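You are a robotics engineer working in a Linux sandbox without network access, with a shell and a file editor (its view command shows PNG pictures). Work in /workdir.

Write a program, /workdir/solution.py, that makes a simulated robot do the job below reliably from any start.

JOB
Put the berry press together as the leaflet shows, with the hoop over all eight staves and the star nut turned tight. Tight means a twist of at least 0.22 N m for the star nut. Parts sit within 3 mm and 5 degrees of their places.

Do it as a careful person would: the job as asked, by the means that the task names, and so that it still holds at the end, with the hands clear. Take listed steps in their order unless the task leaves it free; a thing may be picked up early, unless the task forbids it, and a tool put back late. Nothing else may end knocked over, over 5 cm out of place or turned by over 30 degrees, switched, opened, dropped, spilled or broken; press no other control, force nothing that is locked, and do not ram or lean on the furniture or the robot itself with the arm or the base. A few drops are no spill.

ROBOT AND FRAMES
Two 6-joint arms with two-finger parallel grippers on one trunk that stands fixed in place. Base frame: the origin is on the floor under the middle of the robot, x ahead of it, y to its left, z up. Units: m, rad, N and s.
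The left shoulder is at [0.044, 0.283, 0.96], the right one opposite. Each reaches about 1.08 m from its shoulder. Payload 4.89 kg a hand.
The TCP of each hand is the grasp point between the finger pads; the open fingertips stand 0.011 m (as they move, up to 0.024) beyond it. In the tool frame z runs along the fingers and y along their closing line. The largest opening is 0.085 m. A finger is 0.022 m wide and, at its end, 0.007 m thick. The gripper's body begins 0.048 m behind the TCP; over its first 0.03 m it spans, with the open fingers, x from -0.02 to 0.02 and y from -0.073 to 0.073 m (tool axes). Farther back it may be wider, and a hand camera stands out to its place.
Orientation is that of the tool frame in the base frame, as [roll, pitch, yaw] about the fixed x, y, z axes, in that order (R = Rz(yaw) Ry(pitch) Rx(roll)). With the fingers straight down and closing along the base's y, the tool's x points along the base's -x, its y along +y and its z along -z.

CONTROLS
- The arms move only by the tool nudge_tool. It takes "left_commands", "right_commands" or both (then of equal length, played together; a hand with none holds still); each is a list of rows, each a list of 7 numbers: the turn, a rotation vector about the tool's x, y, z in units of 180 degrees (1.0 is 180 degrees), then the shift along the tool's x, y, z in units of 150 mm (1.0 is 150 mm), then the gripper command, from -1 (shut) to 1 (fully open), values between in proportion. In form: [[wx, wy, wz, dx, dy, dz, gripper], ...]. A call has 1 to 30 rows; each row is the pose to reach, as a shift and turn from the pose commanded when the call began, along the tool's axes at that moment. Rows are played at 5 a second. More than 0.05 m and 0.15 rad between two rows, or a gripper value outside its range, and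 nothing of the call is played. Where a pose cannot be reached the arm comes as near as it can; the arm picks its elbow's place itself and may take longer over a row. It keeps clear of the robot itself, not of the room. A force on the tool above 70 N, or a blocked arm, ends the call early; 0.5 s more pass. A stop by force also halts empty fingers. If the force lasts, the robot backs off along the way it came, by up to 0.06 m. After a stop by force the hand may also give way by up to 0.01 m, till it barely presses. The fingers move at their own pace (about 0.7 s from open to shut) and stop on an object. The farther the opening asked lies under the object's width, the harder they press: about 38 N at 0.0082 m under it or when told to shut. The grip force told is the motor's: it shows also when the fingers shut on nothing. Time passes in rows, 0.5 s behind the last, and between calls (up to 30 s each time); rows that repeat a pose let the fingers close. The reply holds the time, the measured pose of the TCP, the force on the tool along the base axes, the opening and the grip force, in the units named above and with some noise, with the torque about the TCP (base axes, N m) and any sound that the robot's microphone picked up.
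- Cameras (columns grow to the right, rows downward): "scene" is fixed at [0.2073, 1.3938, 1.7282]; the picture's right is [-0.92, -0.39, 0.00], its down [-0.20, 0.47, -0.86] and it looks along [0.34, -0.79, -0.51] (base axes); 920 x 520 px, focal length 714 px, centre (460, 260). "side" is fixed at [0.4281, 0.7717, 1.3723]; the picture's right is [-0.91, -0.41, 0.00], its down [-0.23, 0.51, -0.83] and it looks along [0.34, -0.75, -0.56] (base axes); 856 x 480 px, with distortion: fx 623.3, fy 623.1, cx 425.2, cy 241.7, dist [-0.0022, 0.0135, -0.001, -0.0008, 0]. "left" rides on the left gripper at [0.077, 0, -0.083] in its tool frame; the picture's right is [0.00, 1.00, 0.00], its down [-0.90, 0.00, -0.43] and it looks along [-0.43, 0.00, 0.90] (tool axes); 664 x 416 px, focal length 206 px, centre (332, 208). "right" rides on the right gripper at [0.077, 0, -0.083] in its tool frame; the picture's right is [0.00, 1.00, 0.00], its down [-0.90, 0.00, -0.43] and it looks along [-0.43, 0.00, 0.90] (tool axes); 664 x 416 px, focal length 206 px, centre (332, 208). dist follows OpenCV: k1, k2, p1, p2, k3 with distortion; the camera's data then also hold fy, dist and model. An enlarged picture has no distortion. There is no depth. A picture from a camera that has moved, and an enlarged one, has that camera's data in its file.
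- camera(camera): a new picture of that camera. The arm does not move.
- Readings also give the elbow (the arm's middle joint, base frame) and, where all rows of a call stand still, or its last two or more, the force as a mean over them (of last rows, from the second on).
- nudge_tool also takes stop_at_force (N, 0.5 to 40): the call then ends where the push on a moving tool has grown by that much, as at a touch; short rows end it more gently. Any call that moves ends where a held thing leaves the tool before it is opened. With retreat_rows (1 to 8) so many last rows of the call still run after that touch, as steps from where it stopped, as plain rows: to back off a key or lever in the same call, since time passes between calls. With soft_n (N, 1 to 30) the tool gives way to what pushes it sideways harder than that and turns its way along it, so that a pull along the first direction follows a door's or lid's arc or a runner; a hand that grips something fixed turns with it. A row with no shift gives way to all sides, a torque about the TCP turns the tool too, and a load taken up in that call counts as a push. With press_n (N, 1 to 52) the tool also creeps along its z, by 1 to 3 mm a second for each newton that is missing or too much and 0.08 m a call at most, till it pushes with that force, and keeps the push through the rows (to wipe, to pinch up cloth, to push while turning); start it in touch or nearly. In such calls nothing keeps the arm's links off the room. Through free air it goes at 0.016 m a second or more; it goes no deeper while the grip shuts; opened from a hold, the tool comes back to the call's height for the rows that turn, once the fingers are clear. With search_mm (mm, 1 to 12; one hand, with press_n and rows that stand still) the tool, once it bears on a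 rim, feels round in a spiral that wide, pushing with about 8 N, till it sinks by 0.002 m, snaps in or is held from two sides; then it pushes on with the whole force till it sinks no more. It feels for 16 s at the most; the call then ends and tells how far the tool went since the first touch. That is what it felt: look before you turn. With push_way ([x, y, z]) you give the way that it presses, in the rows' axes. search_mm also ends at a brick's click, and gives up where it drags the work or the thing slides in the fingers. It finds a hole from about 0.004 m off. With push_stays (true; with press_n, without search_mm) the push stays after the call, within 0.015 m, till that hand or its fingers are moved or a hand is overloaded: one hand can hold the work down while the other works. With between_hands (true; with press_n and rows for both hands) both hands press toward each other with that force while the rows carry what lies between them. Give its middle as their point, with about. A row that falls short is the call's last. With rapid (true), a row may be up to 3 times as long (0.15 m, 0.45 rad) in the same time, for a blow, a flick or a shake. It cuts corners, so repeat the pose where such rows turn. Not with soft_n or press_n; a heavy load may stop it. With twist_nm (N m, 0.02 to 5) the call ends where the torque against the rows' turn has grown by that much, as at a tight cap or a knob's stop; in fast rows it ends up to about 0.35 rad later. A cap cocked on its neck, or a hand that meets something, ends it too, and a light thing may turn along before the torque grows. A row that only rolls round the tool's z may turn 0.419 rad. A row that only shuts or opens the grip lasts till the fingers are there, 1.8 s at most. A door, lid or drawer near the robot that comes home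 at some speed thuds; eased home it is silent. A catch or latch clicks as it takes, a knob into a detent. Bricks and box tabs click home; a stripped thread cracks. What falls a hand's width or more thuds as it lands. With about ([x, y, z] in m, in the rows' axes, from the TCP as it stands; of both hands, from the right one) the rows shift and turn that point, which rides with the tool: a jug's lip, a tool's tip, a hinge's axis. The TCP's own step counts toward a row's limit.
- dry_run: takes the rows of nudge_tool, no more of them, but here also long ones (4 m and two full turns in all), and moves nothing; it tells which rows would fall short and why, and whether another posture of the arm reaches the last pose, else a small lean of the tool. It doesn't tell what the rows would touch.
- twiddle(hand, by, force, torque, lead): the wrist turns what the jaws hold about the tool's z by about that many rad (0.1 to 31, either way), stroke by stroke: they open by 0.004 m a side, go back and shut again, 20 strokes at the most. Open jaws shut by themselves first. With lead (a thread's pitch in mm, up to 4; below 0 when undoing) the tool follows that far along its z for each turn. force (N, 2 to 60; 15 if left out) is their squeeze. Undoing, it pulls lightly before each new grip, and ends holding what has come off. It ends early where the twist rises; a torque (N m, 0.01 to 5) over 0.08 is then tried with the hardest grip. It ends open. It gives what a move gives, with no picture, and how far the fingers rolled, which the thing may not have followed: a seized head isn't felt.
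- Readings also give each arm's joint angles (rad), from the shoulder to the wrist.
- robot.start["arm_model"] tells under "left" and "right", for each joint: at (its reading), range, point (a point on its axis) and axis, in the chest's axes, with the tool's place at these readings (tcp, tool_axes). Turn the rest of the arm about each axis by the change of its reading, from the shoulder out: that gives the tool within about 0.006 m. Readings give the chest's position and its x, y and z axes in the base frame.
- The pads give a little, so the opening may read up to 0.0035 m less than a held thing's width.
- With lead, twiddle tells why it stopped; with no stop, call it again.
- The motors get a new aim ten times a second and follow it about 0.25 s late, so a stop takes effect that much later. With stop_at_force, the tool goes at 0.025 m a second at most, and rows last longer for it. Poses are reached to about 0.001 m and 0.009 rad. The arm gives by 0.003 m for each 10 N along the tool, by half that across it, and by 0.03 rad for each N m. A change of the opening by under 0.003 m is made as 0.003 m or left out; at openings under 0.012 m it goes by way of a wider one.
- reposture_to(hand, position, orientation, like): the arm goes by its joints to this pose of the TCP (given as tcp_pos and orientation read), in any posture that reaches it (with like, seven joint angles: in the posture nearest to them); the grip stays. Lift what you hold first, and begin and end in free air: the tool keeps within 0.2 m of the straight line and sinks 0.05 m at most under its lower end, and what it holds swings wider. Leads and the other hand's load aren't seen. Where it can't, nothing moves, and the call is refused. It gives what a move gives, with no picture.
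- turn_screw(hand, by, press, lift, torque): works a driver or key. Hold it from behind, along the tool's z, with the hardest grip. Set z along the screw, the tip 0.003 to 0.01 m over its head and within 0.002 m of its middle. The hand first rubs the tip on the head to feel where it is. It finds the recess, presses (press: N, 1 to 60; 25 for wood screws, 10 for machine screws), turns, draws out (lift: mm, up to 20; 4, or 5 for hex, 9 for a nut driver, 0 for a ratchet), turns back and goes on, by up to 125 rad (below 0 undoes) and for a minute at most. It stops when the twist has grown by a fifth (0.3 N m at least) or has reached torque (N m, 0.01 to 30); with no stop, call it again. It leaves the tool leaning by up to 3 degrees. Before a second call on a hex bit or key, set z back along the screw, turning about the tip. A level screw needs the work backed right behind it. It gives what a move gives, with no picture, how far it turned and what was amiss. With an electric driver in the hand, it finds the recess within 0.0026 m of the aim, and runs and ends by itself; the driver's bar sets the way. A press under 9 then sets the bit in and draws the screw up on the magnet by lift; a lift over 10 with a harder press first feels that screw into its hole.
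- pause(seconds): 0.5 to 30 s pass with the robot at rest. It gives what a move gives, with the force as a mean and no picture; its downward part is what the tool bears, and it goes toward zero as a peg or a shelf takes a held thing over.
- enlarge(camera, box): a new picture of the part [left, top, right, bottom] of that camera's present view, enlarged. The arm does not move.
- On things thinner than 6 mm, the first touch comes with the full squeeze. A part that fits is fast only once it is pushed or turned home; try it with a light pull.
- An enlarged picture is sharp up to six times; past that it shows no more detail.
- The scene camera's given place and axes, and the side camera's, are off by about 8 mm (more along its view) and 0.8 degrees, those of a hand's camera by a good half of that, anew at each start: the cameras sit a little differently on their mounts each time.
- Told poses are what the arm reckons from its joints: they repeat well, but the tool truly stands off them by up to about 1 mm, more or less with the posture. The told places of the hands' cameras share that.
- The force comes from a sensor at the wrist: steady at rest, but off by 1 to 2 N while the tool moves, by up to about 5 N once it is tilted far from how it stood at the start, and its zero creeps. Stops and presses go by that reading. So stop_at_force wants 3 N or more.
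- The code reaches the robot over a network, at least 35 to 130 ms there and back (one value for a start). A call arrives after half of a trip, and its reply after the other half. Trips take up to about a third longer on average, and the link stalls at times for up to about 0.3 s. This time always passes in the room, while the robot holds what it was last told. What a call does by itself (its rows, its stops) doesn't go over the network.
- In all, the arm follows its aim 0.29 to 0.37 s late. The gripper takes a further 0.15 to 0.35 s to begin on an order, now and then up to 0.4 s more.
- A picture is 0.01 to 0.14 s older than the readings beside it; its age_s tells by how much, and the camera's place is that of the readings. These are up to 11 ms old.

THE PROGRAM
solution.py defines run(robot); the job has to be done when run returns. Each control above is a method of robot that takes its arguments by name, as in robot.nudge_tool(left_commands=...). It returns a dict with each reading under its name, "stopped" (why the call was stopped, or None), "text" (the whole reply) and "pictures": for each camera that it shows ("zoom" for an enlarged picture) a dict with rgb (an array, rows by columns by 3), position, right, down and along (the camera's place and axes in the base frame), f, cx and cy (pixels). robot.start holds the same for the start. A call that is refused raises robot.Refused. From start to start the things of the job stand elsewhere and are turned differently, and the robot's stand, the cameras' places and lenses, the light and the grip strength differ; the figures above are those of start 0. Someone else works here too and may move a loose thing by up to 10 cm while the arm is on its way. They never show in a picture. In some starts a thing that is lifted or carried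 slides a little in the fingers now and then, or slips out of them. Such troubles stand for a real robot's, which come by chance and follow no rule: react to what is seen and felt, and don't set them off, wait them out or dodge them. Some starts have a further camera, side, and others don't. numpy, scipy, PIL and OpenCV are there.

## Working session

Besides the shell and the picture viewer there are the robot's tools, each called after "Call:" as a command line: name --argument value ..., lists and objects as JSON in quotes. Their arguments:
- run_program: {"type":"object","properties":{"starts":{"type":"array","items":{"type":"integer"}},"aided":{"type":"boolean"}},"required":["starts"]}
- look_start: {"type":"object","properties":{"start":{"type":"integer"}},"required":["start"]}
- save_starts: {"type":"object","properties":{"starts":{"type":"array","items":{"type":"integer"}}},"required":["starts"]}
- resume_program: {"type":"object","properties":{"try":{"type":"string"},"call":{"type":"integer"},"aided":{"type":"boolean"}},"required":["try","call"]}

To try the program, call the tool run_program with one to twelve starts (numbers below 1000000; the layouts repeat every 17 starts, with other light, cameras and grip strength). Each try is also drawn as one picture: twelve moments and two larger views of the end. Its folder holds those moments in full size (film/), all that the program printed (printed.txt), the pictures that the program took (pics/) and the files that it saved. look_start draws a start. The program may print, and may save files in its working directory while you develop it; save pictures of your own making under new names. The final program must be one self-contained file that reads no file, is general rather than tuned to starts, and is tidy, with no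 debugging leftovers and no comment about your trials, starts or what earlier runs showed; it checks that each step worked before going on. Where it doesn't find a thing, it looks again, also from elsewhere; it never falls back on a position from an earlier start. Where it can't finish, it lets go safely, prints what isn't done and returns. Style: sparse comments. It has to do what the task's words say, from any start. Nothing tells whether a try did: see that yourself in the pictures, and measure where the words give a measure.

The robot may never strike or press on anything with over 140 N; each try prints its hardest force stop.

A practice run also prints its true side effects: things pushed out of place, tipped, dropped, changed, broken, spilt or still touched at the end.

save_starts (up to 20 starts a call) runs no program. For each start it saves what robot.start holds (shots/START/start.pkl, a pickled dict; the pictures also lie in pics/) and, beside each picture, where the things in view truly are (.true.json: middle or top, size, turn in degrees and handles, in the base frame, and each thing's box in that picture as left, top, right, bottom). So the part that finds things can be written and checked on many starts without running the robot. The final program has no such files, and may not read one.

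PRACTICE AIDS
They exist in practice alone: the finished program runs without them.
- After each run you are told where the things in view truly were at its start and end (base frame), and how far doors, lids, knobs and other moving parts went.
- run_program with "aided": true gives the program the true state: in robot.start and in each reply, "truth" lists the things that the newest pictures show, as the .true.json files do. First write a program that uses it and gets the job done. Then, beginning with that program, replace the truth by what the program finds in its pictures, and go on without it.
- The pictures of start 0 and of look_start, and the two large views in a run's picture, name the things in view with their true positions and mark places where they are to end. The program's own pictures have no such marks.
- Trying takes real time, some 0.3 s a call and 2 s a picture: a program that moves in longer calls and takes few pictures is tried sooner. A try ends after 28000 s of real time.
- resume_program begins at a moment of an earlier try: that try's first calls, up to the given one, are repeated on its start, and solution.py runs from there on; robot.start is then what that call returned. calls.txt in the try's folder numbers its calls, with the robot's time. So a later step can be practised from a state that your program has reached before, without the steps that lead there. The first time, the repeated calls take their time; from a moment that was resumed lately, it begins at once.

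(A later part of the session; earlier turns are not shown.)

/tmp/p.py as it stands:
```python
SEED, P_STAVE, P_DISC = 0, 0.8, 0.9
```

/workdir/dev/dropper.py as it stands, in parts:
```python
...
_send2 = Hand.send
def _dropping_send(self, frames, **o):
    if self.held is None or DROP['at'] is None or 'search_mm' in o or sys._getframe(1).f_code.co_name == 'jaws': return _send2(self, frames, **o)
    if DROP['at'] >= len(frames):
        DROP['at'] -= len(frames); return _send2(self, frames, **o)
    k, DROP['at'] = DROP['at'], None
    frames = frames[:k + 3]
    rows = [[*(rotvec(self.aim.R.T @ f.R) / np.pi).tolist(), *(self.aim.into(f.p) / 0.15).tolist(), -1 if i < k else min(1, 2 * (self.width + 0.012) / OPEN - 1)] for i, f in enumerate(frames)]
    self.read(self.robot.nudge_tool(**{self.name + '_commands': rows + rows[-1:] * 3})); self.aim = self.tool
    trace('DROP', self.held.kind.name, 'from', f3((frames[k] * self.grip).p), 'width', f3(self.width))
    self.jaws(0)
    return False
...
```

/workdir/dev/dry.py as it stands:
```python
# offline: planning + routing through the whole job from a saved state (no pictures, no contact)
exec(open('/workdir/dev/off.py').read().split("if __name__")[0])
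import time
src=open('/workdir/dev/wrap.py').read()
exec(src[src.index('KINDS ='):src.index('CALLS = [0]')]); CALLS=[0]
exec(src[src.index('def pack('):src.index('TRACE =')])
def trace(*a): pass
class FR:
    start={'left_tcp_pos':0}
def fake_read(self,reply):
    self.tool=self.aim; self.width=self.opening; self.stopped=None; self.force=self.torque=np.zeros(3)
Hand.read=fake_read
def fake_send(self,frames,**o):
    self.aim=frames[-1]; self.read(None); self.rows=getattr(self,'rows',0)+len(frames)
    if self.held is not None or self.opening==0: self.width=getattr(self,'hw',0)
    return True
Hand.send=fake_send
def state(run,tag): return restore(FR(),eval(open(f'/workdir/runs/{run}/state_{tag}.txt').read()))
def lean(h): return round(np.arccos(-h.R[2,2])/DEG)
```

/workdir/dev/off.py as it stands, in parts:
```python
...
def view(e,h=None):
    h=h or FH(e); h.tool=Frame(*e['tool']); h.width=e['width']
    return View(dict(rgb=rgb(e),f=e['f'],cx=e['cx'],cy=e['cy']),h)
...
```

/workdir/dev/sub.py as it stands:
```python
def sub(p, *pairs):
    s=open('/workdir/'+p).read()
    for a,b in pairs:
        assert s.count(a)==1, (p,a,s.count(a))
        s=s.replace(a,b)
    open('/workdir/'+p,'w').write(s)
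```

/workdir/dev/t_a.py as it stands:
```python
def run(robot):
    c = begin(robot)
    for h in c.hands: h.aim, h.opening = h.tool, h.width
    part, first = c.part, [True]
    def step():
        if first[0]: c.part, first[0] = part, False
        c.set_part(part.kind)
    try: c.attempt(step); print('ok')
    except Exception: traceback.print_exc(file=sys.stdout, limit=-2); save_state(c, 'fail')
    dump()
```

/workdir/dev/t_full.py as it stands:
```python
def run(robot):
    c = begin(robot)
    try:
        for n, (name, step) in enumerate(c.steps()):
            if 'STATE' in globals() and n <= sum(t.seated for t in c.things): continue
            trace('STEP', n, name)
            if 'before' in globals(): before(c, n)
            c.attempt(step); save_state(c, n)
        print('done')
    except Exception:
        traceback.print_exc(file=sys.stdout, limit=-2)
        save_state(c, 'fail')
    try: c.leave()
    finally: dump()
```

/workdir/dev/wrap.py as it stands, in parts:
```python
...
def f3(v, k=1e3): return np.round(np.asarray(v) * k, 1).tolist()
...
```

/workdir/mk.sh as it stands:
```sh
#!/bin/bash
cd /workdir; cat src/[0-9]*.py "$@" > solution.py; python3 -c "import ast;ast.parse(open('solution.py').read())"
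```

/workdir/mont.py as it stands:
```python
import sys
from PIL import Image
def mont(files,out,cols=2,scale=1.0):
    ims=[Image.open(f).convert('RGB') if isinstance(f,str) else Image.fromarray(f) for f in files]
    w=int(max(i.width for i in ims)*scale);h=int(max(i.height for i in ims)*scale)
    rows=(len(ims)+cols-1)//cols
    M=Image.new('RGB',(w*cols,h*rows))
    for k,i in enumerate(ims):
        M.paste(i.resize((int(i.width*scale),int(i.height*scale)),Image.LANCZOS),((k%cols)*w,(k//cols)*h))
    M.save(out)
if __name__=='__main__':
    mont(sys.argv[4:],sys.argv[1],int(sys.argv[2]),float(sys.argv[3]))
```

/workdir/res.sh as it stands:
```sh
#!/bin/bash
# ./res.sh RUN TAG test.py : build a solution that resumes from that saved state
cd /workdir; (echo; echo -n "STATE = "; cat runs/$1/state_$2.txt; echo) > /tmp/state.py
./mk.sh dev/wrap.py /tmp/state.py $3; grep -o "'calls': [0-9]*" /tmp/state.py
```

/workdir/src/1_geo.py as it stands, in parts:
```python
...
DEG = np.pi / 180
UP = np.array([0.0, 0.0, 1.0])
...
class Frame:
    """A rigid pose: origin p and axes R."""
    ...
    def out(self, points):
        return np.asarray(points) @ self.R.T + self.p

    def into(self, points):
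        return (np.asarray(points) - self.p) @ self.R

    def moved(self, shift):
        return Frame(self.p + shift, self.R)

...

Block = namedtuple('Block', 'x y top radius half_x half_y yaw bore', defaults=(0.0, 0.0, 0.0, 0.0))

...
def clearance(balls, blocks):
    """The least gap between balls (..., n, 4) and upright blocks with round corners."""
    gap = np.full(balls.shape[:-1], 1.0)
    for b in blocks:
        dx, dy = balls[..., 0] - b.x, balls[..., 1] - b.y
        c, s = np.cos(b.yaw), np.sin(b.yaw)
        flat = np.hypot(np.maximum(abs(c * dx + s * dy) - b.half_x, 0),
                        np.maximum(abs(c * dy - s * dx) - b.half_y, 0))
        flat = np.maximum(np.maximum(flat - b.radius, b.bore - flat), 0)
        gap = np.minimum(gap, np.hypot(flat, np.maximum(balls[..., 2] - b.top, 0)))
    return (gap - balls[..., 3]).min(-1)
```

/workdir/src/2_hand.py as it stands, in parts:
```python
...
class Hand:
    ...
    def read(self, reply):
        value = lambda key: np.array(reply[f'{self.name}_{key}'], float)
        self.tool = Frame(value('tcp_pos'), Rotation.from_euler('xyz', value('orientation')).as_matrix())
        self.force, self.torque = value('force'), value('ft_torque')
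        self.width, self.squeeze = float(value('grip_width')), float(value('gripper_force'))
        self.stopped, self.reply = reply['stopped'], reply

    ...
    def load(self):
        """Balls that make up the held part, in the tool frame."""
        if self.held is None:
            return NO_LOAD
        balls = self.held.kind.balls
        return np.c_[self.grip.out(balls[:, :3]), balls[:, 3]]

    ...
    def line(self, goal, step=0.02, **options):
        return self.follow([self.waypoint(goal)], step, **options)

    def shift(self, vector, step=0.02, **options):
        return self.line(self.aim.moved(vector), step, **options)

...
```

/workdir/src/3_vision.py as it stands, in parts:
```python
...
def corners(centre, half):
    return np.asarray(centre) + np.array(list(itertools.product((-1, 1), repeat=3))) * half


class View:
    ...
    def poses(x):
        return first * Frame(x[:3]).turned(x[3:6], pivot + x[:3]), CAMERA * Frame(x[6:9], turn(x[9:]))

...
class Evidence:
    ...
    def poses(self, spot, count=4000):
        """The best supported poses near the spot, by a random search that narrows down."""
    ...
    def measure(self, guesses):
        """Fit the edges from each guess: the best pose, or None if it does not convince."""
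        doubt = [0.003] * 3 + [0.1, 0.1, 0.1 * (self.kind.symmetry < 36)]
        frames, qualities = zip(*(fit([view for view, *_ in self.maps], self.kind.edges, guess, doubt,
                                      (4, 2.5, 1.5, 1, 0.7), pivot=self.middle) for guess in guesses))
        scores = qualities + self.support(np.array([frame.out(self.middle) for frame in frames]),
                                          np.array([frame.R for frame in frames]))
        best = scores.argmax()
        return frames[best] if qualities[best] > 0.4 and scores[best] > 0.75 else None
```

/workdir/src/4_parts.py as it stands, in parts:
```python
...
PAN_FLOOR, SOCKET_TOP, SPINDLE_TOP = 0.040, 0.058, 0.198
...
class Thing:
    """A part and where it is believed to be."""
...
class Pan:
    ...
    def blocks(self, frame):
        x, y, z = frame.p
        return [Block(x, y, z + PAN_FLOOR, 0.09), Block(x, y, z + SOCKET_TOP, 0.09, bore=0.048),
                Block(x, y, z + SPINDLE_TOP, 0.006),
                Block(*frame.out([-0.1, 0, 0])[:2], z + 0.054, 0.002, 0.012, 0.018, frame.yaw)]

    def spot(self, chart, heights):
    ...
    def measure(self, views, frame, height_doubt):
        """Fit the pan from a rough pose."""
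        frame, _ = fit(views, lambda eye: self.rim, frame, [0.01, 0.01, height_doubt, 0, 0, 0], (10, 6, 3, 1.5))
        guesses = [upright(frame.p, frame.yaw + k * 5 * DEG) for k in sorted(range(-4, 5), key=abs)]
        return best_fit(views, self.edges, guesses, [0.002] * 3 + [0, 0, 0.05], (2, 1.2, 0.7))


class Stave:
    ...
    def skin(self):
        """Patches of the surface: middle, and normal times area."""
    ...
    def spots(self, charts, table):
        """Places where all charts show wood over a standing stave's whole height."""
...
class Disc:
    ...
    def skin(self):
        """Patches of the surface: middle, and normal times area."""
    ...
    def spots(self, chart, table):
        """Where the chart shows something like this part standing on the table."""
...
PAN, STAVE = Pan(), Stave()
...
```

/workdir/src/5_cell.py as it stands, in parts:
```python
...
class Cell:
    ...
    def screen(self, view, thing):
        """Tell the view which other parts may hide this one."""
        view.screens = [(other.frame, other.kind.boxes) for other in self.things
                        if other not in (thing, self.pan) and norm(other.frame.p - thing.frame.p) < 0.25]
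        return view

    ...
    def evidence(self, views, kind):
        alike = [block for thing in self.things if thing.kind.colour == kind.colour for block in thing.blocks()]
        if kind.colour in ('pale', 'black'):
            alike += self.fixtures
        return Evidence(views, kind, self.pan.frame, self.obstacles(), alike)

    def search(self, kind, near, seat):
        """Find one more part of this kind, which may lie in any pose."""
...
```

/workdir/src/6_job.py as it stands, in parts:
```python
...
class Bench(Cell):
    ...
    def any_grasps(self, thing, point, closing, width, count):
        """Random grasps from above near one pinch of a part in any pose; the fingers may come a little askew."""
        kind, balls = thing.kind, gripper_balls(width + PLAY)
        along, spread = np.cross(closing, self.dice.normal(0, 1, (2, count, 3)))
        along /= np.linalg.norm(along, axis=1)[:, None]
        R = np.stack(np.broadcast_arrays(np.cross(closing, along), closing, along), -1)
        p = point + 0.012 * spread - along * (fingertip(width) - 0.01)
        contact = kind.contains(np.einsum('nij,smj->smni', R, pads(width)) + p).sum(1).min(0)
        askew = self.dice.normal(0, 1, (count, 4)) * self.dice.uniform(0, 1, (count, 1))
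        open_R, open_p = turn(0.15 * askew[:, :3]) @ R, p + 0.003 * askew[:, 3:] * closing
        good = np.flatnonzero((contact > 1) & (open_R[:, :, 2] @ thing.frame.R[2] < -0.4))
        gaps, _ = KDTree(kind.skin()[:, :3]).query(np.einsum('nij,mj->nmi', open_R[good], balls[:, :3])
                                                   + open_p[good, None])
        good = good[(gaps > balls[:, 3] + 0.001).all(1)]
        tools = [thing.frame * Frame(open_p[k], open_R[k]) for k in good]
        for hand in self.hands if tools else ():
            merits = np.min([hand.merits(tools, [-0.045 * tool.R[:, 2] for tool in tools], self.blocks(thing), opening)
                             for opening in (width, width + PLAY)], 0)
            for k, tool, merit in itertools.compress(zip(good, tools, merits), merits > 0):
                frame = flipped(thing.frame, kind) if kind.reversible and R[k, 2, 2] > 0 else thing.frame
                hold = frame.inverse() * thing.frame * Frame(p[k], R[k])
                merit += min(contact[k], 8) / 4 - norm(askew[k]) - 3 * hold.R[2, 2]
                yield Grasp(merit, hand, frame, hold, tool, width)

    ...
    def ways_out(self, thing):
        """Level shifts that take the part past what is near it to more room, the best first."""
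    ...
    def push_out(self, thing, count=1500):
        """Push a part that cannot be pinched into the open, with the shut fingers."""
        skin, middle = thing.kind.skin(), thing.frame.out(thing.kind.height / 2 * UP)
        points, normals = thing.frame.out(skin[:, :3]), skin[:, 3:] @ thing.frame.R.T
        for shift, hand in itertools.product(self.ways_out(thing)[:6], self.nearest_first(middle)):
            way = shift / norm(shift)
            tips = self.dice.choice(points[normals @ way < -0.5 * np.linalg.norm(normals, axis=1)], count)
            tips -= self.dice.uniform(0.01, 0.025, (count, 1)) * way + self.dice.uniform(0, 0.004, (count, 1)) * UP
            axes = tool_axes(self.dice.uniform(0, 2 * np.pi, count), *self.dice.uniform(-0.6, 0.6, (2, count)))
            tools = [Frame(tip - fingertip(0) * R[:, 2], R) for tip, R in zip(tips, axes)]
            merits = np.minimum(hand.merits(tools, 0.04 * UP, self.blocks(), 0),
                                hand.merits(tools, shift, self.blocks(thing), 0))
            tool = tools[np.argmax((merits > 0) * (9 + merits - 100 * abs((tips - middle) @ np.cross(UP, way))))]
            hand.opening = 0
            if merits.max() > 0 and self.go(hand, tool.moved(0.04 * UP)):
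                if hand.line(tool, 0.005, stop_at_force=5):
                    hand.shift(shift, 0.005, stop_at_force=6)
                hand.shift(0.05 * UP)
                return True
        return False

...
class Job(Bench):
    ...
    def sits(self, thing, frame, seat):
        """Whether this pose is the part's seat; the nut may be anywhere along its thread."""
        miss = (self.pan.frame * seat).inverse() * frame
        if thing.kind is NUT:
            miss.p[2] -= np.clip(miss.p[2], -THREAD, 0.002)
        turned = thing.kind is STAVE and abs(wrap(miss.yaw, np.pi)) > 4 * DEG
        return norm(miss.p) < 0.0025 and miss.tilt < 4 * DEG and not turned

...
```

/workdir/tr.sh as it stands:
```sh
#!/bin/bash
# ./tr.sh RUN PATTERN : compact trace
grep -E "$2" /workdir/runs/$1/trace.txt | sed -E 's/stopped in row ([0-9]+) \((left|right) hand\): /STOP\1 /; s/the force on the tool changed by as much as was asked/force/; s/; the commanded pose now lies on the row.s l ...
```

View /tmp/m.png

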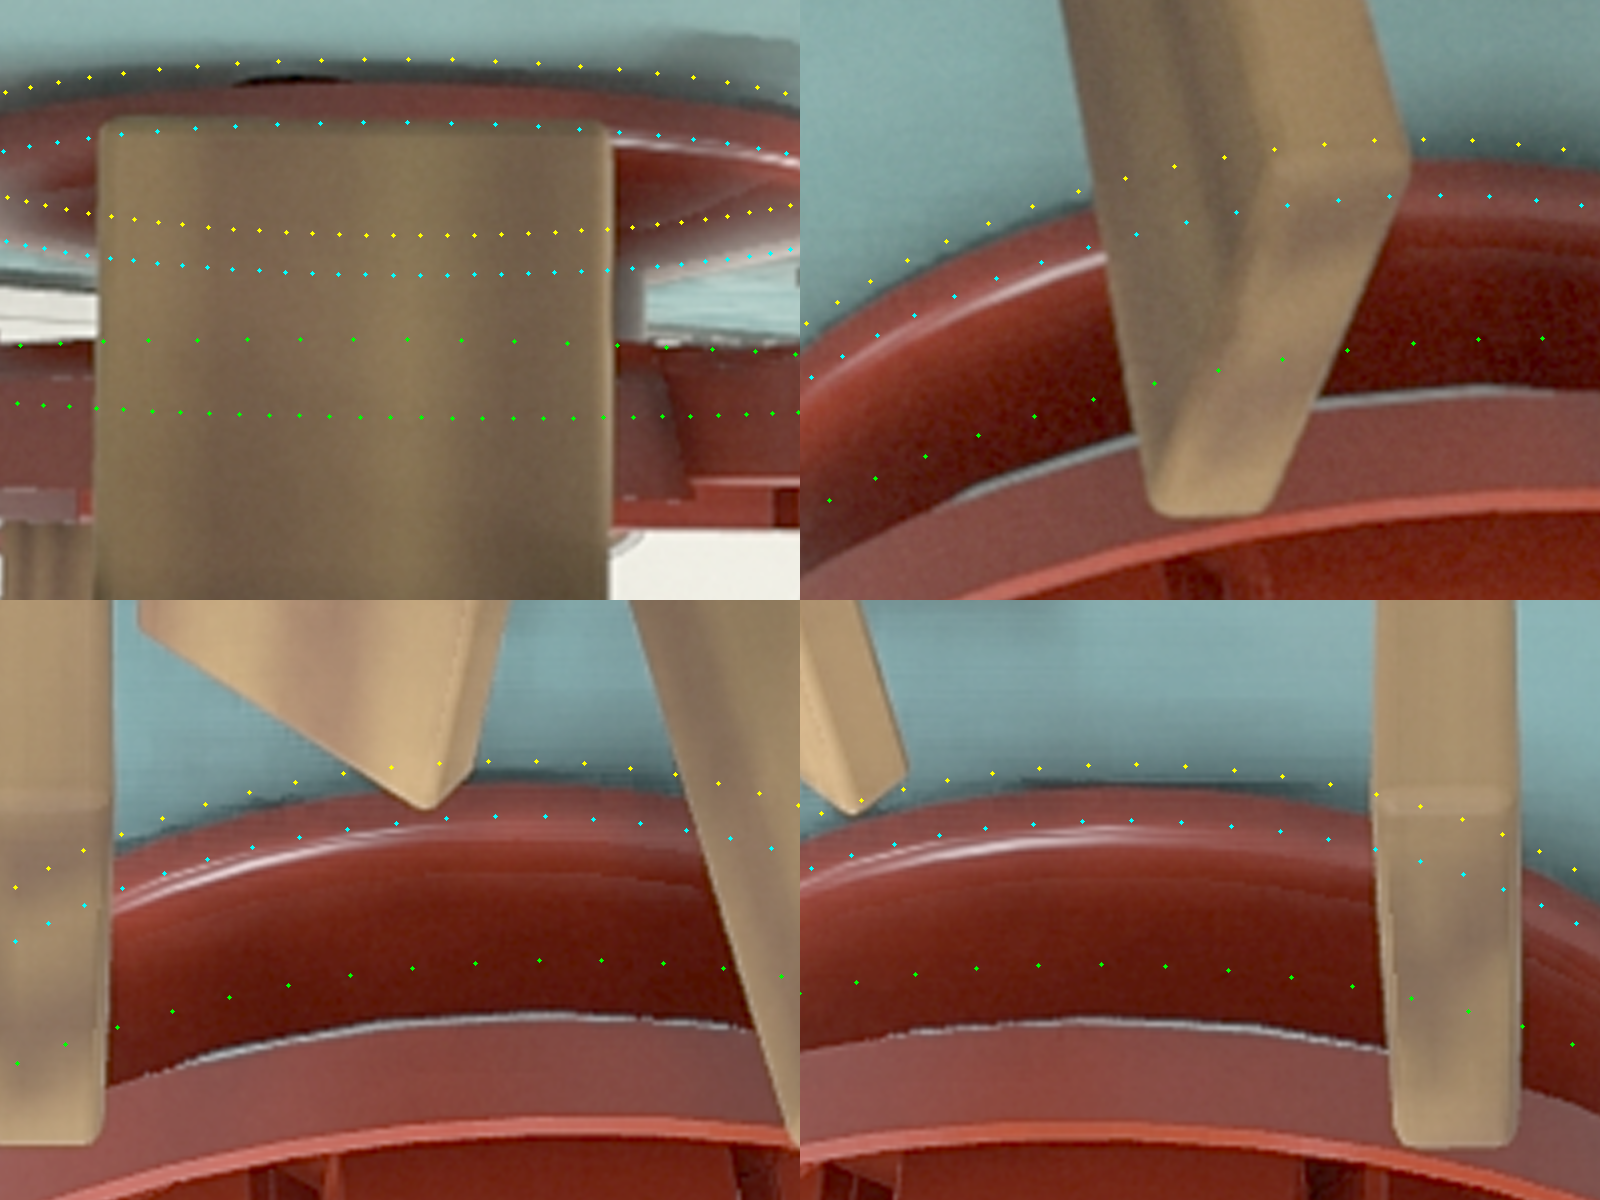

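```bash
cd /workdir && python3 - <<'E'
exec(open('dev/sub.py').read())
sub('src/1_geo.py',
("Block = namedtuple('Block', 'x y top radius half_x half_y yaw bore', defaults=(0.0, 0.0, 0.0, 0.0))",
 "Block = namedtuple('Block', 'x y top radius half_x half_y yaw bore bottom', defaults=(0.0, 0.0, 0.0, 0.0, -9.0))"),
("np.hypot(flat, np.maximum(balls[..., 2] - b.top, 0)))","np.hypot(flat, balls[..., 2] - balls[..., 2].clip(b.bottom, b.top)))"))
sub('src/4_parts.py',
("""        return [Block(x, y, z + PAN_FLOOR, 0.09), Block(x, y, z + SOCKET_TOP, 0.09, bore=0.048),
                Block(x, y, z + SPINDLE_TOP, 0.006),
                Block(*frame.out([-0.1, 0, 0])[:2], z + 0.054, 0.002, 0.012, 0.018, frame.yaw)]
""","""        bowl = [Block(x, y, z + PAN_FLOOR, 0.09), Block(x, y, z + SOCKET_TOP, 0.09, bore=0.048),
                Block(*frame.out([-0.1, 0, 0])[:2], z + 0.054, 0.002, 0.012, 0.018, frame.yaw)]
        return [Block(x, y, z + 0.012, 0.077), Block(x, y, z + PAN_FLOOR, 0.045), Block(x, y, z + SPINDLE_TOP, 0.006),
                *(block._replace(bottom=z + 0.036) for block in bowl)]
"""))
E
cat > dev/refind.py <<'E'
# offline: redo the close search for every FOUND that a stand_up state follows. usage: refind.py RUNGLOB [regex of N]
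__name__='x'
exec(open('/workdir/dev/dry.py').read())
import re
for d in sorted(glob.glob(f'/workdir/runs/{sys.argv[1]}')):
    run=d.split('/')[-1]; L=None; last=None
    for l in open(d+'/trace.txt'):
        if 'FOUND' in l: last=int(l.split('pic')[1])
        m=re.search(r'RESCUE stand_up (\d+)',l)
        if m and last and (len(sys.argv)<3 or re.fullmatch(sys.argv[2],m[1])):
            L=L or load(run); c=state(run,'stand_up'+m[1]); old=c.part; kind=old.kind; c.things.remove(old)
            views=[view(L[n]) for n in (last-2,last-1,last)]; spot=old.frame.out(kind.height/2*UP)
            ev=c.evidence(views,kind); guesses=[p for s in ev.spots(spot,.08)[:1] for p in ev.poses(s)]
            thing=Thing(kind,Frame(spot))
            for v in views: c.screen(v,thing)
            seat,_=c.seat(kind); f=ev.measure(guesses+[c.pan.frame*seat])
            print(run[9:],m[1],kind.name[:9],'old',f3(spot),np.round(abs(UP@old.frame.R),1),'new',f and (f3(f.out(kind.height/2*UP)-spot),np.round(abs(UP@f.R),1).tolist(),'tilt',round(f.tilt/DEG),c.sits(thing,f,seat)),flush=True); last=None
E
(python3 dev/refind.py '021_start2[34]'; python3 dev/refind.py '021_start37') 2>&1 | tail -8 & (python3 dev/refind.py '021_start25' '[1-8]' 2>&1 | tail -8); wait
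```

```text
23 1 drain pla old [816.6, 100.4, 773.1] [0. 0. 1.] new ([-0.4, 0.1, 18.2], [0.0, 0.0, 1.0], 'tilt', 1, True)
24 1 drain pla old [766.4, 49.8, 774.0] [0. 0. 1.] new ([0.2, -0.1, 17.6], [0.0, 0.0, 1.0], 'tilt', 1, True)
37 1 oak stave old [703.0, 193.0, 821.1] [0.5 0.  0.9] new ([0.0, 0.0, -0.0], [0.5, 0.0, 0.9], 'tilt', 152, False)
37 3 oak stave old [582.6, 201.7, 757.6] [0.6 0.8 0.1] new ([3.3, -2.4, -8.8], [0.9, 0.3, 0.0], 'tilt', 90, False)
25 1 oak stave old [845.7, 134.1, 741.8] [1. 0. 0.] new ([0.0, 0.0, -0.0], [1.0, 0.0, 0.0], 'tilt', 90, False)
25 2 oak stave old [803.5, 369.6, 741.8] [1. 0. 0.] new ([0.0, -0.0, -0.0], [1.0, 0.0, 0.0], 'tilt', 90, False)
25 3 oak stave old [813.8, 337.6, 742.0] [1. 0. 0.] new ([0.0, 0.0, -0.0], [1.0, 0.0, 0.0], 'tilt', 90, False)
25 4 oak stave old [616.0, 102.9, 742.4] [1. 0. 0.] new ([0.0, 0.0, -0.0], [1.0, 0.0, 0.0], 'tilt', 90, False)
25 5 oak stave old [648.9, 81.6, 742.2] [1. 0. 0.] new ([0.0, -0.0, -0.0], [1.0, 0.0, 0.0], 'tilt', 90, False)
25 7 oak stave old [610.7, 57.5, 742.1] [1. 0. 0.] new ([0.0, -0.0, -0.0], [1.0, 0.0, 0.0], 'tilt', 90, False)
25 8 oak stave old [772.6, 66.5, 804.1] [0.2 1.  0.2] new ([-0.2, 1.5, -0.1], [0.3, 0.9, 0.1], 'tilt', 82, False)
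```

```bash
cd /workdir && python3 - <<'E'
exec(open('dev/sub.py').read())
sub('src/3_vision.py',
("""        best = scores.argmax()
        return frames[best] if qualities[best] > 0.4 and scores[best] > 0.75 else None
""","""        best = scores.argmax()
        sunk = max(0.0, self.table - frames[best].out(self.skin[:, :3])[:, 2].min())
        return frames[best].moved(sunk * UP) if qualities[best] > 0.4 and scores[best] > 0.75 else None
"""))
E
ls runs/023_start37; PUSH=1 python3 dev/rescue2.py 023_start37; python3 dev/rescue2.py 023_start37; ./res.sh 021_start37 stand_up3 dev/t_a.py
```

```text
calls.txt
film
film.png
log.pkl
pics
printed.txt
solution.py
state_push_out2.txt
state_stand_up1.txt
trace.txt
start37 stand_up1 oak stave [-8.0, 4.9, 1.1] up [0.9, 0.5, 0.0] NONE 19s
start37 stand_up1 oak stave [-8.0, 4.9, 1.1] up [0.9, 0.5, 0.0] NONE 42s
'calls': 341
```

```bash
cd /workdir && sed -i 's/self.ways_out(thing)\[:6\]/self.ways_out(thing)/' src/6_job.py && PUSH=1 python3 dev/rescue2.py 023_start37; PUSH=1 python3 dev/rescue2.py '021_start25' 'up1\.'; cat > /tmp/a2.py <<'E'
__name__='x'
exec(open('/workdir/dev/dry.py').read())
c=state('023_start37','stand_up1'); t=c.part
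print(f3(t.frame.R[:,2],1), f3(c.pan.frame.into(t.frame.out(corners(.045*UP,STAVE.half)))[::1],1e2))
print([f3(w[:2],1e2) for w in c.ways_out(t)])
E
python3 /tmp/a2.py
```

```text
start37 stand_up1 oak stave [-8.0, 4.9, 1.1] up [0.9, 0.5, 0.0] push [-71.7, -35.4, 0.0] lean 27 21s
start25 stand_up1 oak stave [8.1, 13.5, 0.2] up [1.0, -0.0, 0.0] push [40.0, -0.3, 0.0] lean 5 10s
[0.8, 0.7, 0.0] [[-12.3, 3.0, -0.1], [-5.6, 8.9, -0.1], [-10.2, 0.6, 1.5], [-3.5, 6.5, 1.5], [-12.6, 3.3, 0.6], [-5.8, 9.2, 0.6], [-10.5, 0.9, 2.2], [-3.7, 6.8, 2.3]]
[[-5.7, 1.9], [-7.0, 0.5], [-4.2, 2.8], [-7.8, -1.6], [-2.6, 3.0], [-7.8, -11.6], [-7.2, -3.5], [-1.8, 3.6], [-7.5, -6.6], [-0.8, 3.9], [0.3, 4.0], [1.3, 3.8], [2.8, 4.2]]
```

```bash
cd /workdir && ./res.sh 021_start37 stand_up3 dev/t_a.py
```

```text
'calls': 341
```

Call:
resume_program --try "021_start37" --call 341

```text
start 37: the program ran to its end; ended at 1015 s after 109 calls; force stops 0; side effects: none; picture: runs/024_start37/film.png
truly, at the start (base frame, m): oak stave middle [0.567, 0.39, 0.79], turned -90.0 degrees; oak stave middle [0.613, 0.39, 0.79], turned -90.0 degrees; oak stave middle [0.659, 0.39, 0.79], turned -90.0 degrees; oak stave middle [0.705, 0.39, 0.79], turned -90.0 degrees; oak stave middle [0.567, 0.32, 0.79], turned -90.0 degrees; oak stave middle [0.613, 0.32, 0.79], turned -90.0 degrees; oak stave middle [0.659, 0.32, 0.79], turned -90.0 degrees; oak stave middle [0.705, 0.32, 0.79], turned -90.0 degrees; drain plate middle [0.539, 0.524, 0.751], turned -37.0 degrees; basket hoop middle [0.698, -0.096, 0.75], turned 145.0 degrees; pressing plate middle [0.706, 0.583, 0.771], turned 18.0 degrees; oak block middle [0.481, -0.17, 0.75], turned -97.0 degrees; oak block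 middle [0.522, -0.357, 0.75], turned 127.0 degrees; thrust collar middle [0.679, -0.232, 0.748], turned -93.0 degrees; star nut middle [0.682, -0.328, 0.752], turned 71.0 degrees; press pan middle [0.655, 0.15, 0.839], turned -90.0 degrees
truly, at the end (base frame, m): oak stave middle [0.666, 0.094, 0.825], turned 0.0 degrees; oak stave middle [0.722, 0.15, 0.825], turned -90.0 degrees; oak stave middle [0.705, 0.19, 0.825], turned -45.0 degrees; oak stave middle [0.705, 0.11, 0.825], turned 45.0 degrees; oak stave middle [0.626, 0.111, 0.825], turned 135.0 degrees; oak stave middle [0.666, 0.206, 0.825], turned -180.0 degrees; oak stave middle [0.626, 0.189, 0.825], turned -135.0 degrees; oak stave middle [0.705, 0.32, 0.79], turned -90.0 degrees; drain plate middle [0.666, 0.15, 0.791], turned -97.0 degrees; basket hoop middle [0.698, -0.096, 0.75], turned 145.0 degrees; pressing plate middle [0.706, 0.583, 0.771], turned 18.0 degrees; oak block middle [0.481, -0.17, 0.75], turned -97.0 degrees; oak block middle [0.522, -0.357, 0.75], turned 127.0 degrees; thrust collar middle [0.679, -0.232, 0.748], turned -93.0 degrees; star nut middle [0.682, -0.328, 0.752], turned 71.0 degrees; press pan middle [0.655, 0.15, 0.839], turned -90.0 degrees
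the fingers met something on their way to the oak stave; trying again
ok
```

```bash
cd /workdir && grep -E "RESCUE|FOUND|MISHAP" runs/024_start37/trace.txt | cut -c1-120; ./tr.sh 024_start37 "push_out t" 170; ./res.sh 021_start25 stand_up8 dev/t_a.py
```

```text
   FOUND oak stave [586.0, 199.4, 748.5] tilt 90 pic 5
   RESCUE stand_up 1 False
   RESCUE push_out 2 True
   FOUND oak stave [585.7, 199.4, 748.9] tilt 90 pic 11
   RESCUE stand_up 3 False
   RESCUE push_out 4 True
   FOUND oak stave [546.1, 179.3, 744.1] tilt 89 pic 17
   FOUND oak stave [546.1, 179.2, 744.3] tilt 89 pic 26
   RESCUE stand_up 6 True
   FOUND oak stave [516.0, 20.8, 784.8] tilt 0 pic 33
354 l outer/push_out t 730.2 n 18 at [598.0,237.5,876.1] err [-0.5,-0.1,-0.2] [-0.21,0.19,0.3] F [0.5,0.1,1.0] T [-0.03,0.04,-0.03] w 0.0 
355 l outer/push_out t 734.5 n 18 at [623.2,253.8,805.8] err [-0.2,0.2,0.3] [0.04,0.19,-0.23] F [1.3,0.1,-0.7] T [-0.05,0.13,-0.13] w 0.0 
356 l outer/push_out t 737.4 n 10 at [623.2,253.8,765.9] err [-0.2,0.2,0.4] [0.04,0.19,-0.23] F [0.7,-0.4,-1.6] T [-0.04,0.0,-0.05] w 0.0 {'saf': 5} STOP10 force NOT OK 
357 l outer/push_out t 738.9 n 4 at [622.8,253.9,815.8] err [-0.4,0.1,-0.1] [-0.0,0.0,-0.0] F [1.0,0.3,-2.0] T [-0.13,0.02,-0.12] w 0.0 
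370 l outer/push_out t 792.8 n 7 at [621.8,250.2,808.2] err [0.3,-0.2,-0.2] [0.19,-0.04,-0.03] F [-0.1,-0.1,0.0] T [0.0,-0.01,-0.03] w 0.0 
371 l outer/push_out t 795.3 n 9 at [621.9,250.2,768.4] err [0.4,-0.2,0.0] [0.19,-0.04,-0.03] F [0.2,-0.4,-0.7] T [0.04,0.01,-0.02] w 0.0 {'saf': 5} 
372 l outer/push_out t 798.5 n 17 at [572.6,225.8,769.3] err [22.5,11.3,0.9] [0.07,-0.35,-0.04] F [-0.2,0.3,-0.4] T [-0.05,-0.05,-0.04] w 0.0 {'saf': 6} STOP13 force NOT 
373 l outer/push_out t 800.1 n 4 at [572.5,226.0,818.5] err [-0.1,0.2,-0.8] [-0.27,0.29,0.1] F [0.6,-0.3,-0.2] T [0.03,0.08,-0.04] w 0.0 
'calls': 538
```

Call:
resume_program --try "021_start25" --call 538

```text
start 25: the program ran to its end; ended at 1446 s after 137 calls; force stops 0; side effects: stave7 on the floor; picture: runs/025_start25/film.png
truly, at the start (base frame, m): oak stave middle [0.667, 0.24, 0.79], turned -90.0 degrees; oak stave middle [0.713, 0.24, 0.79], turned -90.0 degrees; oak stave middle [0.759, 0.24, 0.79], turned -90.0 degrees; oak stave middle [0.805, 0.24, 0.79], turned -90.0 degrees; oak stave middle [0.667, 0.17, 0.79], turned -90.0 degrees; oak stave middle [0.713, 0.17, 0.79], turned -90.0 degrees; oak stave middle [0.759, 0.17, 0.79], turned -90.0 degrees; oak stave middle [0.805, 0.17, 0.79], turned -90.0 degrees; drain plate middle [0.671, 0.452, 0.751], turned -89.0 degrees; basket hoop middle [0.84, -0.21, 0.75], turned 1.0 degrees; pressing plate middle [0.857, 0.49, 0.771], turned -152.0 degrees; oak block middle [0.705, -0.366, 0.75], turned 83.0 degrees; oak block middle [0.631, -0.237, 0.75], turned 79.0 degrees; thrust collar middle [0.719, -0.257, 0.748], turned -114.0 degrees; star nut middle [0.745, -0.483, 0.752], turned 148.0 degrees; press pan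 middle [0.755, 0.0, 0.839], turned -90.0 degrees
truly, at the end (base frame, m): oak stave middle [0.806, 0.039, 0.825], turned -45.0 degrees; oak stave middle [0.766, -0.056, 0.825], turned 180.0 degrees; oak stave middle [0.806, -0.04, 0.825], turned 45.0 degrees; oak stave middle [0.822, 0.0, 0.825], turned -90.0 degrees; oak stave middle [0.766, 0.055, 0.825], turned 0.0 degrees; oak stave middle [0.726, -0.039, 0.825], turned -45.0 degrees; oak stave middle [0.249, 0.344, 0.018], turned -1.0 degrees; oak stave middle [0.803, 0.17, 0.79], turned -90.0 degrees; drain plate middle [0.767, 0.0, 0.791], turned -133.0 degrees; basket hoop middle [0.84, -0.21, 0.75], turned 1.0 degrees; pressing plate middle [0.857, 0.49, 0.771], turned -152.0 degrees; oak block middle [0.705, -0.366, 0.75], turned 83.0 degrees; oak block middle [0.631, -0.237, 0.75], turned 79.0 degrees; thrust collar middle [0.719, -0.257, 0.748], turned -114.0 degrees; star nut middle [0.745, -0.483, 0.752], turned 148.0 degrees; press pan middle [0.755, 0.0, 0.839], turned -90.0 degrees
the oak stave slipped out of the fingers; trying again
Traceback (most recent call last):
  File "solution.py", line 1793, in _traced_search
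    t = _search(self, *a)
  File "solution.py", line 1213, in search
    raise Trouble(f'the {kind.name} was not found')
<run_path>.Trouble: the oak stave was not found
```

```bash
cd /workdir && grep -E "RESCUE|FOUND|MISHAP" runs/025_start25/trace.txt | cut -c1-120
```

```text
   FOUND oak stave [772.8, 66.7, 803.7] tilt 82 pic 8
564 l MISHAP the oak stave slipped out of the fingers at [643.1, 340.1, 847.0] stopped in row 3 (left hand): the held th
```

```bash
cd /workdir && sed -n '1,200p' runs/025_start25/trace.txt | grep -n -B14 -A3 MISHAP | sed -E 's/ +/ /g; s/, /,/g; s/_dropping_send//' | cut -c1-210; echo; ./tr.sh 024_start37 "take t" 200 | head -4
```

```text
4-545 l views_of/vantage t 1143.0 n 16 at [926.3,28.9,1027.7] err [-0.4,0.3,-0.7] [0.08,0.03,-0.04] F [-0.4,-0.7,-0.7] T [0.1,-0.13,0.01] w 10.1 
5-547 l views_of/vantage t 1145.0 n 6 at [929.5,51.5,1058.6] err [0.1,-0.2,0.2] [0.18,-0.05,0.18] F [-0.5,-1.2,0.2] T [0.19,-0.09,0.03] w 10.1 
6-549 l views_of/vantage t 1147.5 n 9 at [952.5,85.3,1028.1] err [-0.3,0.1,-0.3] [0.12,0.16,-0.15] F [-0.8,-0.8,0.0] T [0.14,-0.13,0.04] w 10.1 
7-551 l views_of/vantage t 1157.0 n 17 at [784.8,55.5,1005.0] err [0.5,0.1,0.0] [0.24,0.02,-0.17] F [-0.3,-0.6,0.0] T [0.11,-0.06,0.01] w 10.1 
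8-553 l views_of/vantage t 1159.8 n 10 at [780.9,73.6,1005.2] err [0.4,-0.3,0.2] [0.11,0.07,0.07] F [-0.2,-0.6,0.3] T [0.12,-0.06,0.02] w 10.1 
9-555 l views_of/vantage t 1162.5 n 10 at [795.3,88.0,1004.6] err [0.1,-0.1,-0.4] [0.24,-0.09,0.16] F [-0.8,-0.5,-0.5] T [0.09,-0.13,0.01] w 10.1 
10- FOUND oak stave [772.8,66.7,803.7] tilt 82 pic 8
11-557 l outer/stand_up t 1188.0 n 19 at [680.4,60.4,843.9] err [0.1,0.2,0.1] [0.07,-0.06,0.03] F [0.6,-1.6,0.4] T [0.08,0.02,0.16] w 19.9 
12-558 l stand_up/take t 1189.1 n 2 at [698.0,60.6,834.6] err [-0.2,-0.6,-0.2] [0.07,-0.06,0.03] F [0.2,-1.7,0.1] T [0.07,-0.03,0.16] w 19.9 
13-559 l stand_up/take t 1191.1 n 7 at [721.2,62.4,823.6] err [0.7,-0.1,-0.1] [0.07,-0.06,0.03] F [0.3,-1.5,0.4] T [0.07,0.01,0.15] w 19.9 {'stop_at_force': 8} 
14-560 l shut_on/jaws t 1193.4 n 5 at [721.6,63.5,823.8] err [1.1,1.0,0.1] [0.28,-0.14,0.32] F [0.4,1.8,0.6] T [0.16,-0.01,0.26] w 8.0 
15-561 l take/lift t 1195.0 n 5 at [720.7,62.4,853.5] err [-0.9,-1.1,-0.3] [-0.18,0.06,-0.24] F [0.7,-1.9,-0.8] T [0.1,-0.09,0.18] w 8.0 
16-562 l stand_up/put_down t 1200.5 n 23 at [645.7,340.4,860.7] err [1.0,0.4,-0.3] [-0.17,-0.22,0.03] F [-1.1,1.4,-0.1] T [-0.12,-0.13,0.12] w 8.0 
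17- fit measure_held [9] q 0.95 at [617.9,340.0,767.4] moved [0.1,1.5,-1.2] [0.1,-0.0,-0.02]
18:564 l MISHAP the oak stave slipped out of the fingers at [643.1,340.1,847.0] stopped in row 3 (left hand): the held thing left the tool; the commanded pose is now the measured one
19-565 l release/jaws t 1203.8 n 5 at [643.1,340.1,847.0] err [-0.0,0.0,0.0] [-0.0,0.0,0.0] F [-0.9,1.4,0.1] T [-0.13,-0.09,0.15] w 10.1 heard: thud,thud
20-566 l attempt/clear_hands t 1207.0 n 5 at [643.4,340.1,907.1] err [0.3,0.0,0.1] [-0.0,-0.0,0.0] F [-1.1,1.0,-0.9] T [-0.09,-0.03,0.09] w 10.1 {'stop_at_force': 15} 
21-567 l vantage/park t 1210.5 n 14 at [419.4,559.9,1120.1] err [-0.6,-0.1,0.0] [-0.05,-0.08,-0.16] F [-0.4,-0.9,0.0] T [0.14,-0.08,0.0] w 10.1 

387 l stand_up/take t 850.6 n 3 at [488.6,116.9,776.2] err [-8.0,-8.4,5.3] [-0.16,0.2,0.12] F [-1.6,0.8,2.0] T [-0.27,0.07,-0.19] w 48.3 NOT OK 
412 r stand_up/take t 934.9 n 3 at [504.9,134.2,779.1] err [0.1,0.1,-0.1] [-0.06,-0.21,0.05] F [-0.3,1.1,-1.2] T [-0.11,-0.26,-0.17] w 48.3 
413 r stand_up/take t 937.0 n 7 at [517.6,147.8,763.2] err [-0.1,-0.5,0.1] [-0.06,-0.21,0.05] F [0.2,1.5,-1.0] T [-0.17,-0.17,-0.13] w 48.3 {'saf': 8} 
437 l pick/take t 992.6 n 3 at [510.2,24.0,858.4] err [0.4,-0.2,0.2] [-0.05,0.1,-0.23] F [1.1,0.0,-0.9] T [-0.03,0.09,-0.07] w 22.4 
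```

```bash
cd /workdir && python3 dev/off.py 025_start25 "[8,9,10]" 3 0.9
```

```text
(no output)
```

View /tmp/m.png

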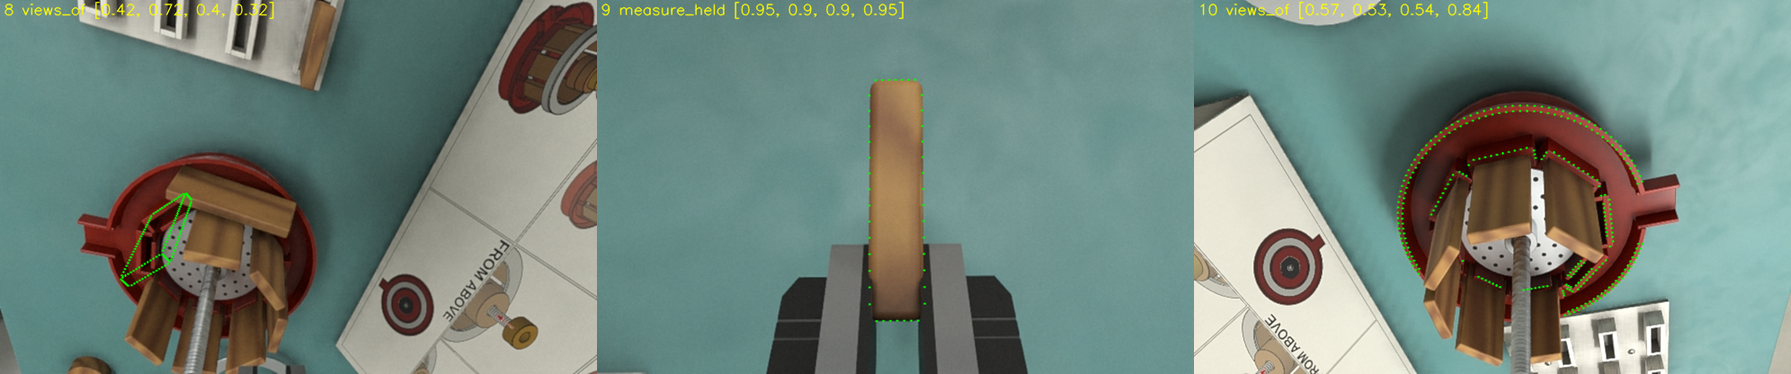

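```bash
cd /workdir && tail -n +1 runs/025_start25/calls.txt | grep -E "^ *(563|564|565)\b" | cut -c1-300; for r in runs/019_*; do grep -A40 "MISHAP" $r/trace.txt | grep -E "MISHAP|FOUND|heard" | sed -E 's/.*heard/heard/; s/slipped out of the fingers//; s/the held thing.*//' | cut -c1-110 | sed "s|^|${r:9} |"; done
```

```text
563 1200.6 s enlarge
564 1201.9 s nudge_tool
565 1203.8 s nudge_tool
start13 65 l MISHAP the oak stave  at [706.5, 270.8, 927.3] stopped in row 10 (left hand): 
start13    FOUND oak stave [612.6, 247.3, 742.7] tilt 89 pic 33
start13    FOUND oak stave [875.6, -469.2, 785.2] tilt 0 pic 40
start13 330 r MISHAP the thrust collar  at [699.8, -282.4, 798.0] stopped in row 5 (right hand): 
start13    FOUND thrust collar [703.2, -286.6, 747.7] tilt 2 pic 108
start14 280 r MISHAP the thrust collar  at [728.4, -162.6, 999.2] stopped in row 8 (right hand): 
start14    FOUND thrust collar [729.1, -173.6, 747.3] tilt 2 pic 91
start22 179 l MISHAP the oak stave  at [740.2, 162.4, 907.3] stopped in row 4 (left hand): 
start22    FOUND oak stave [739.1, 172.8, 747.1] tilt 90 pic 61
start36 282 r MISHAP the thrust collar  at [861.0, -0.7, 978.4] None
start36    FOUND thrust collar [992.4, -327.7, 747.0] tilt 3 pic 92
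```

```bash
cd /workdir && python3 - <<'E'
exec(open('dev/sub.py').read())
sub('src/6_job.py',
("""                if hand.line(tool, 0.005, stop_at_force=5):
                    hand.shift(shift, 0.005, stop_at_force=6)
""","""                hand.line(tool, 0.005, stop_at_force=5)
                hand.shift(shift, 0.005, stop_at_force=6)
"""),("min(contact[k], 8) / 4","min(contact[k], 12) / 4"))
E
echo "SEED, P_STAVE, P_DISC = 1, 0.0, 0.85" > /tmp/p.py; ./mk.sh dev/wrap.py /tmp/p.py dev/dropper.py dev/t_full.py
```

```text
(no output)
```

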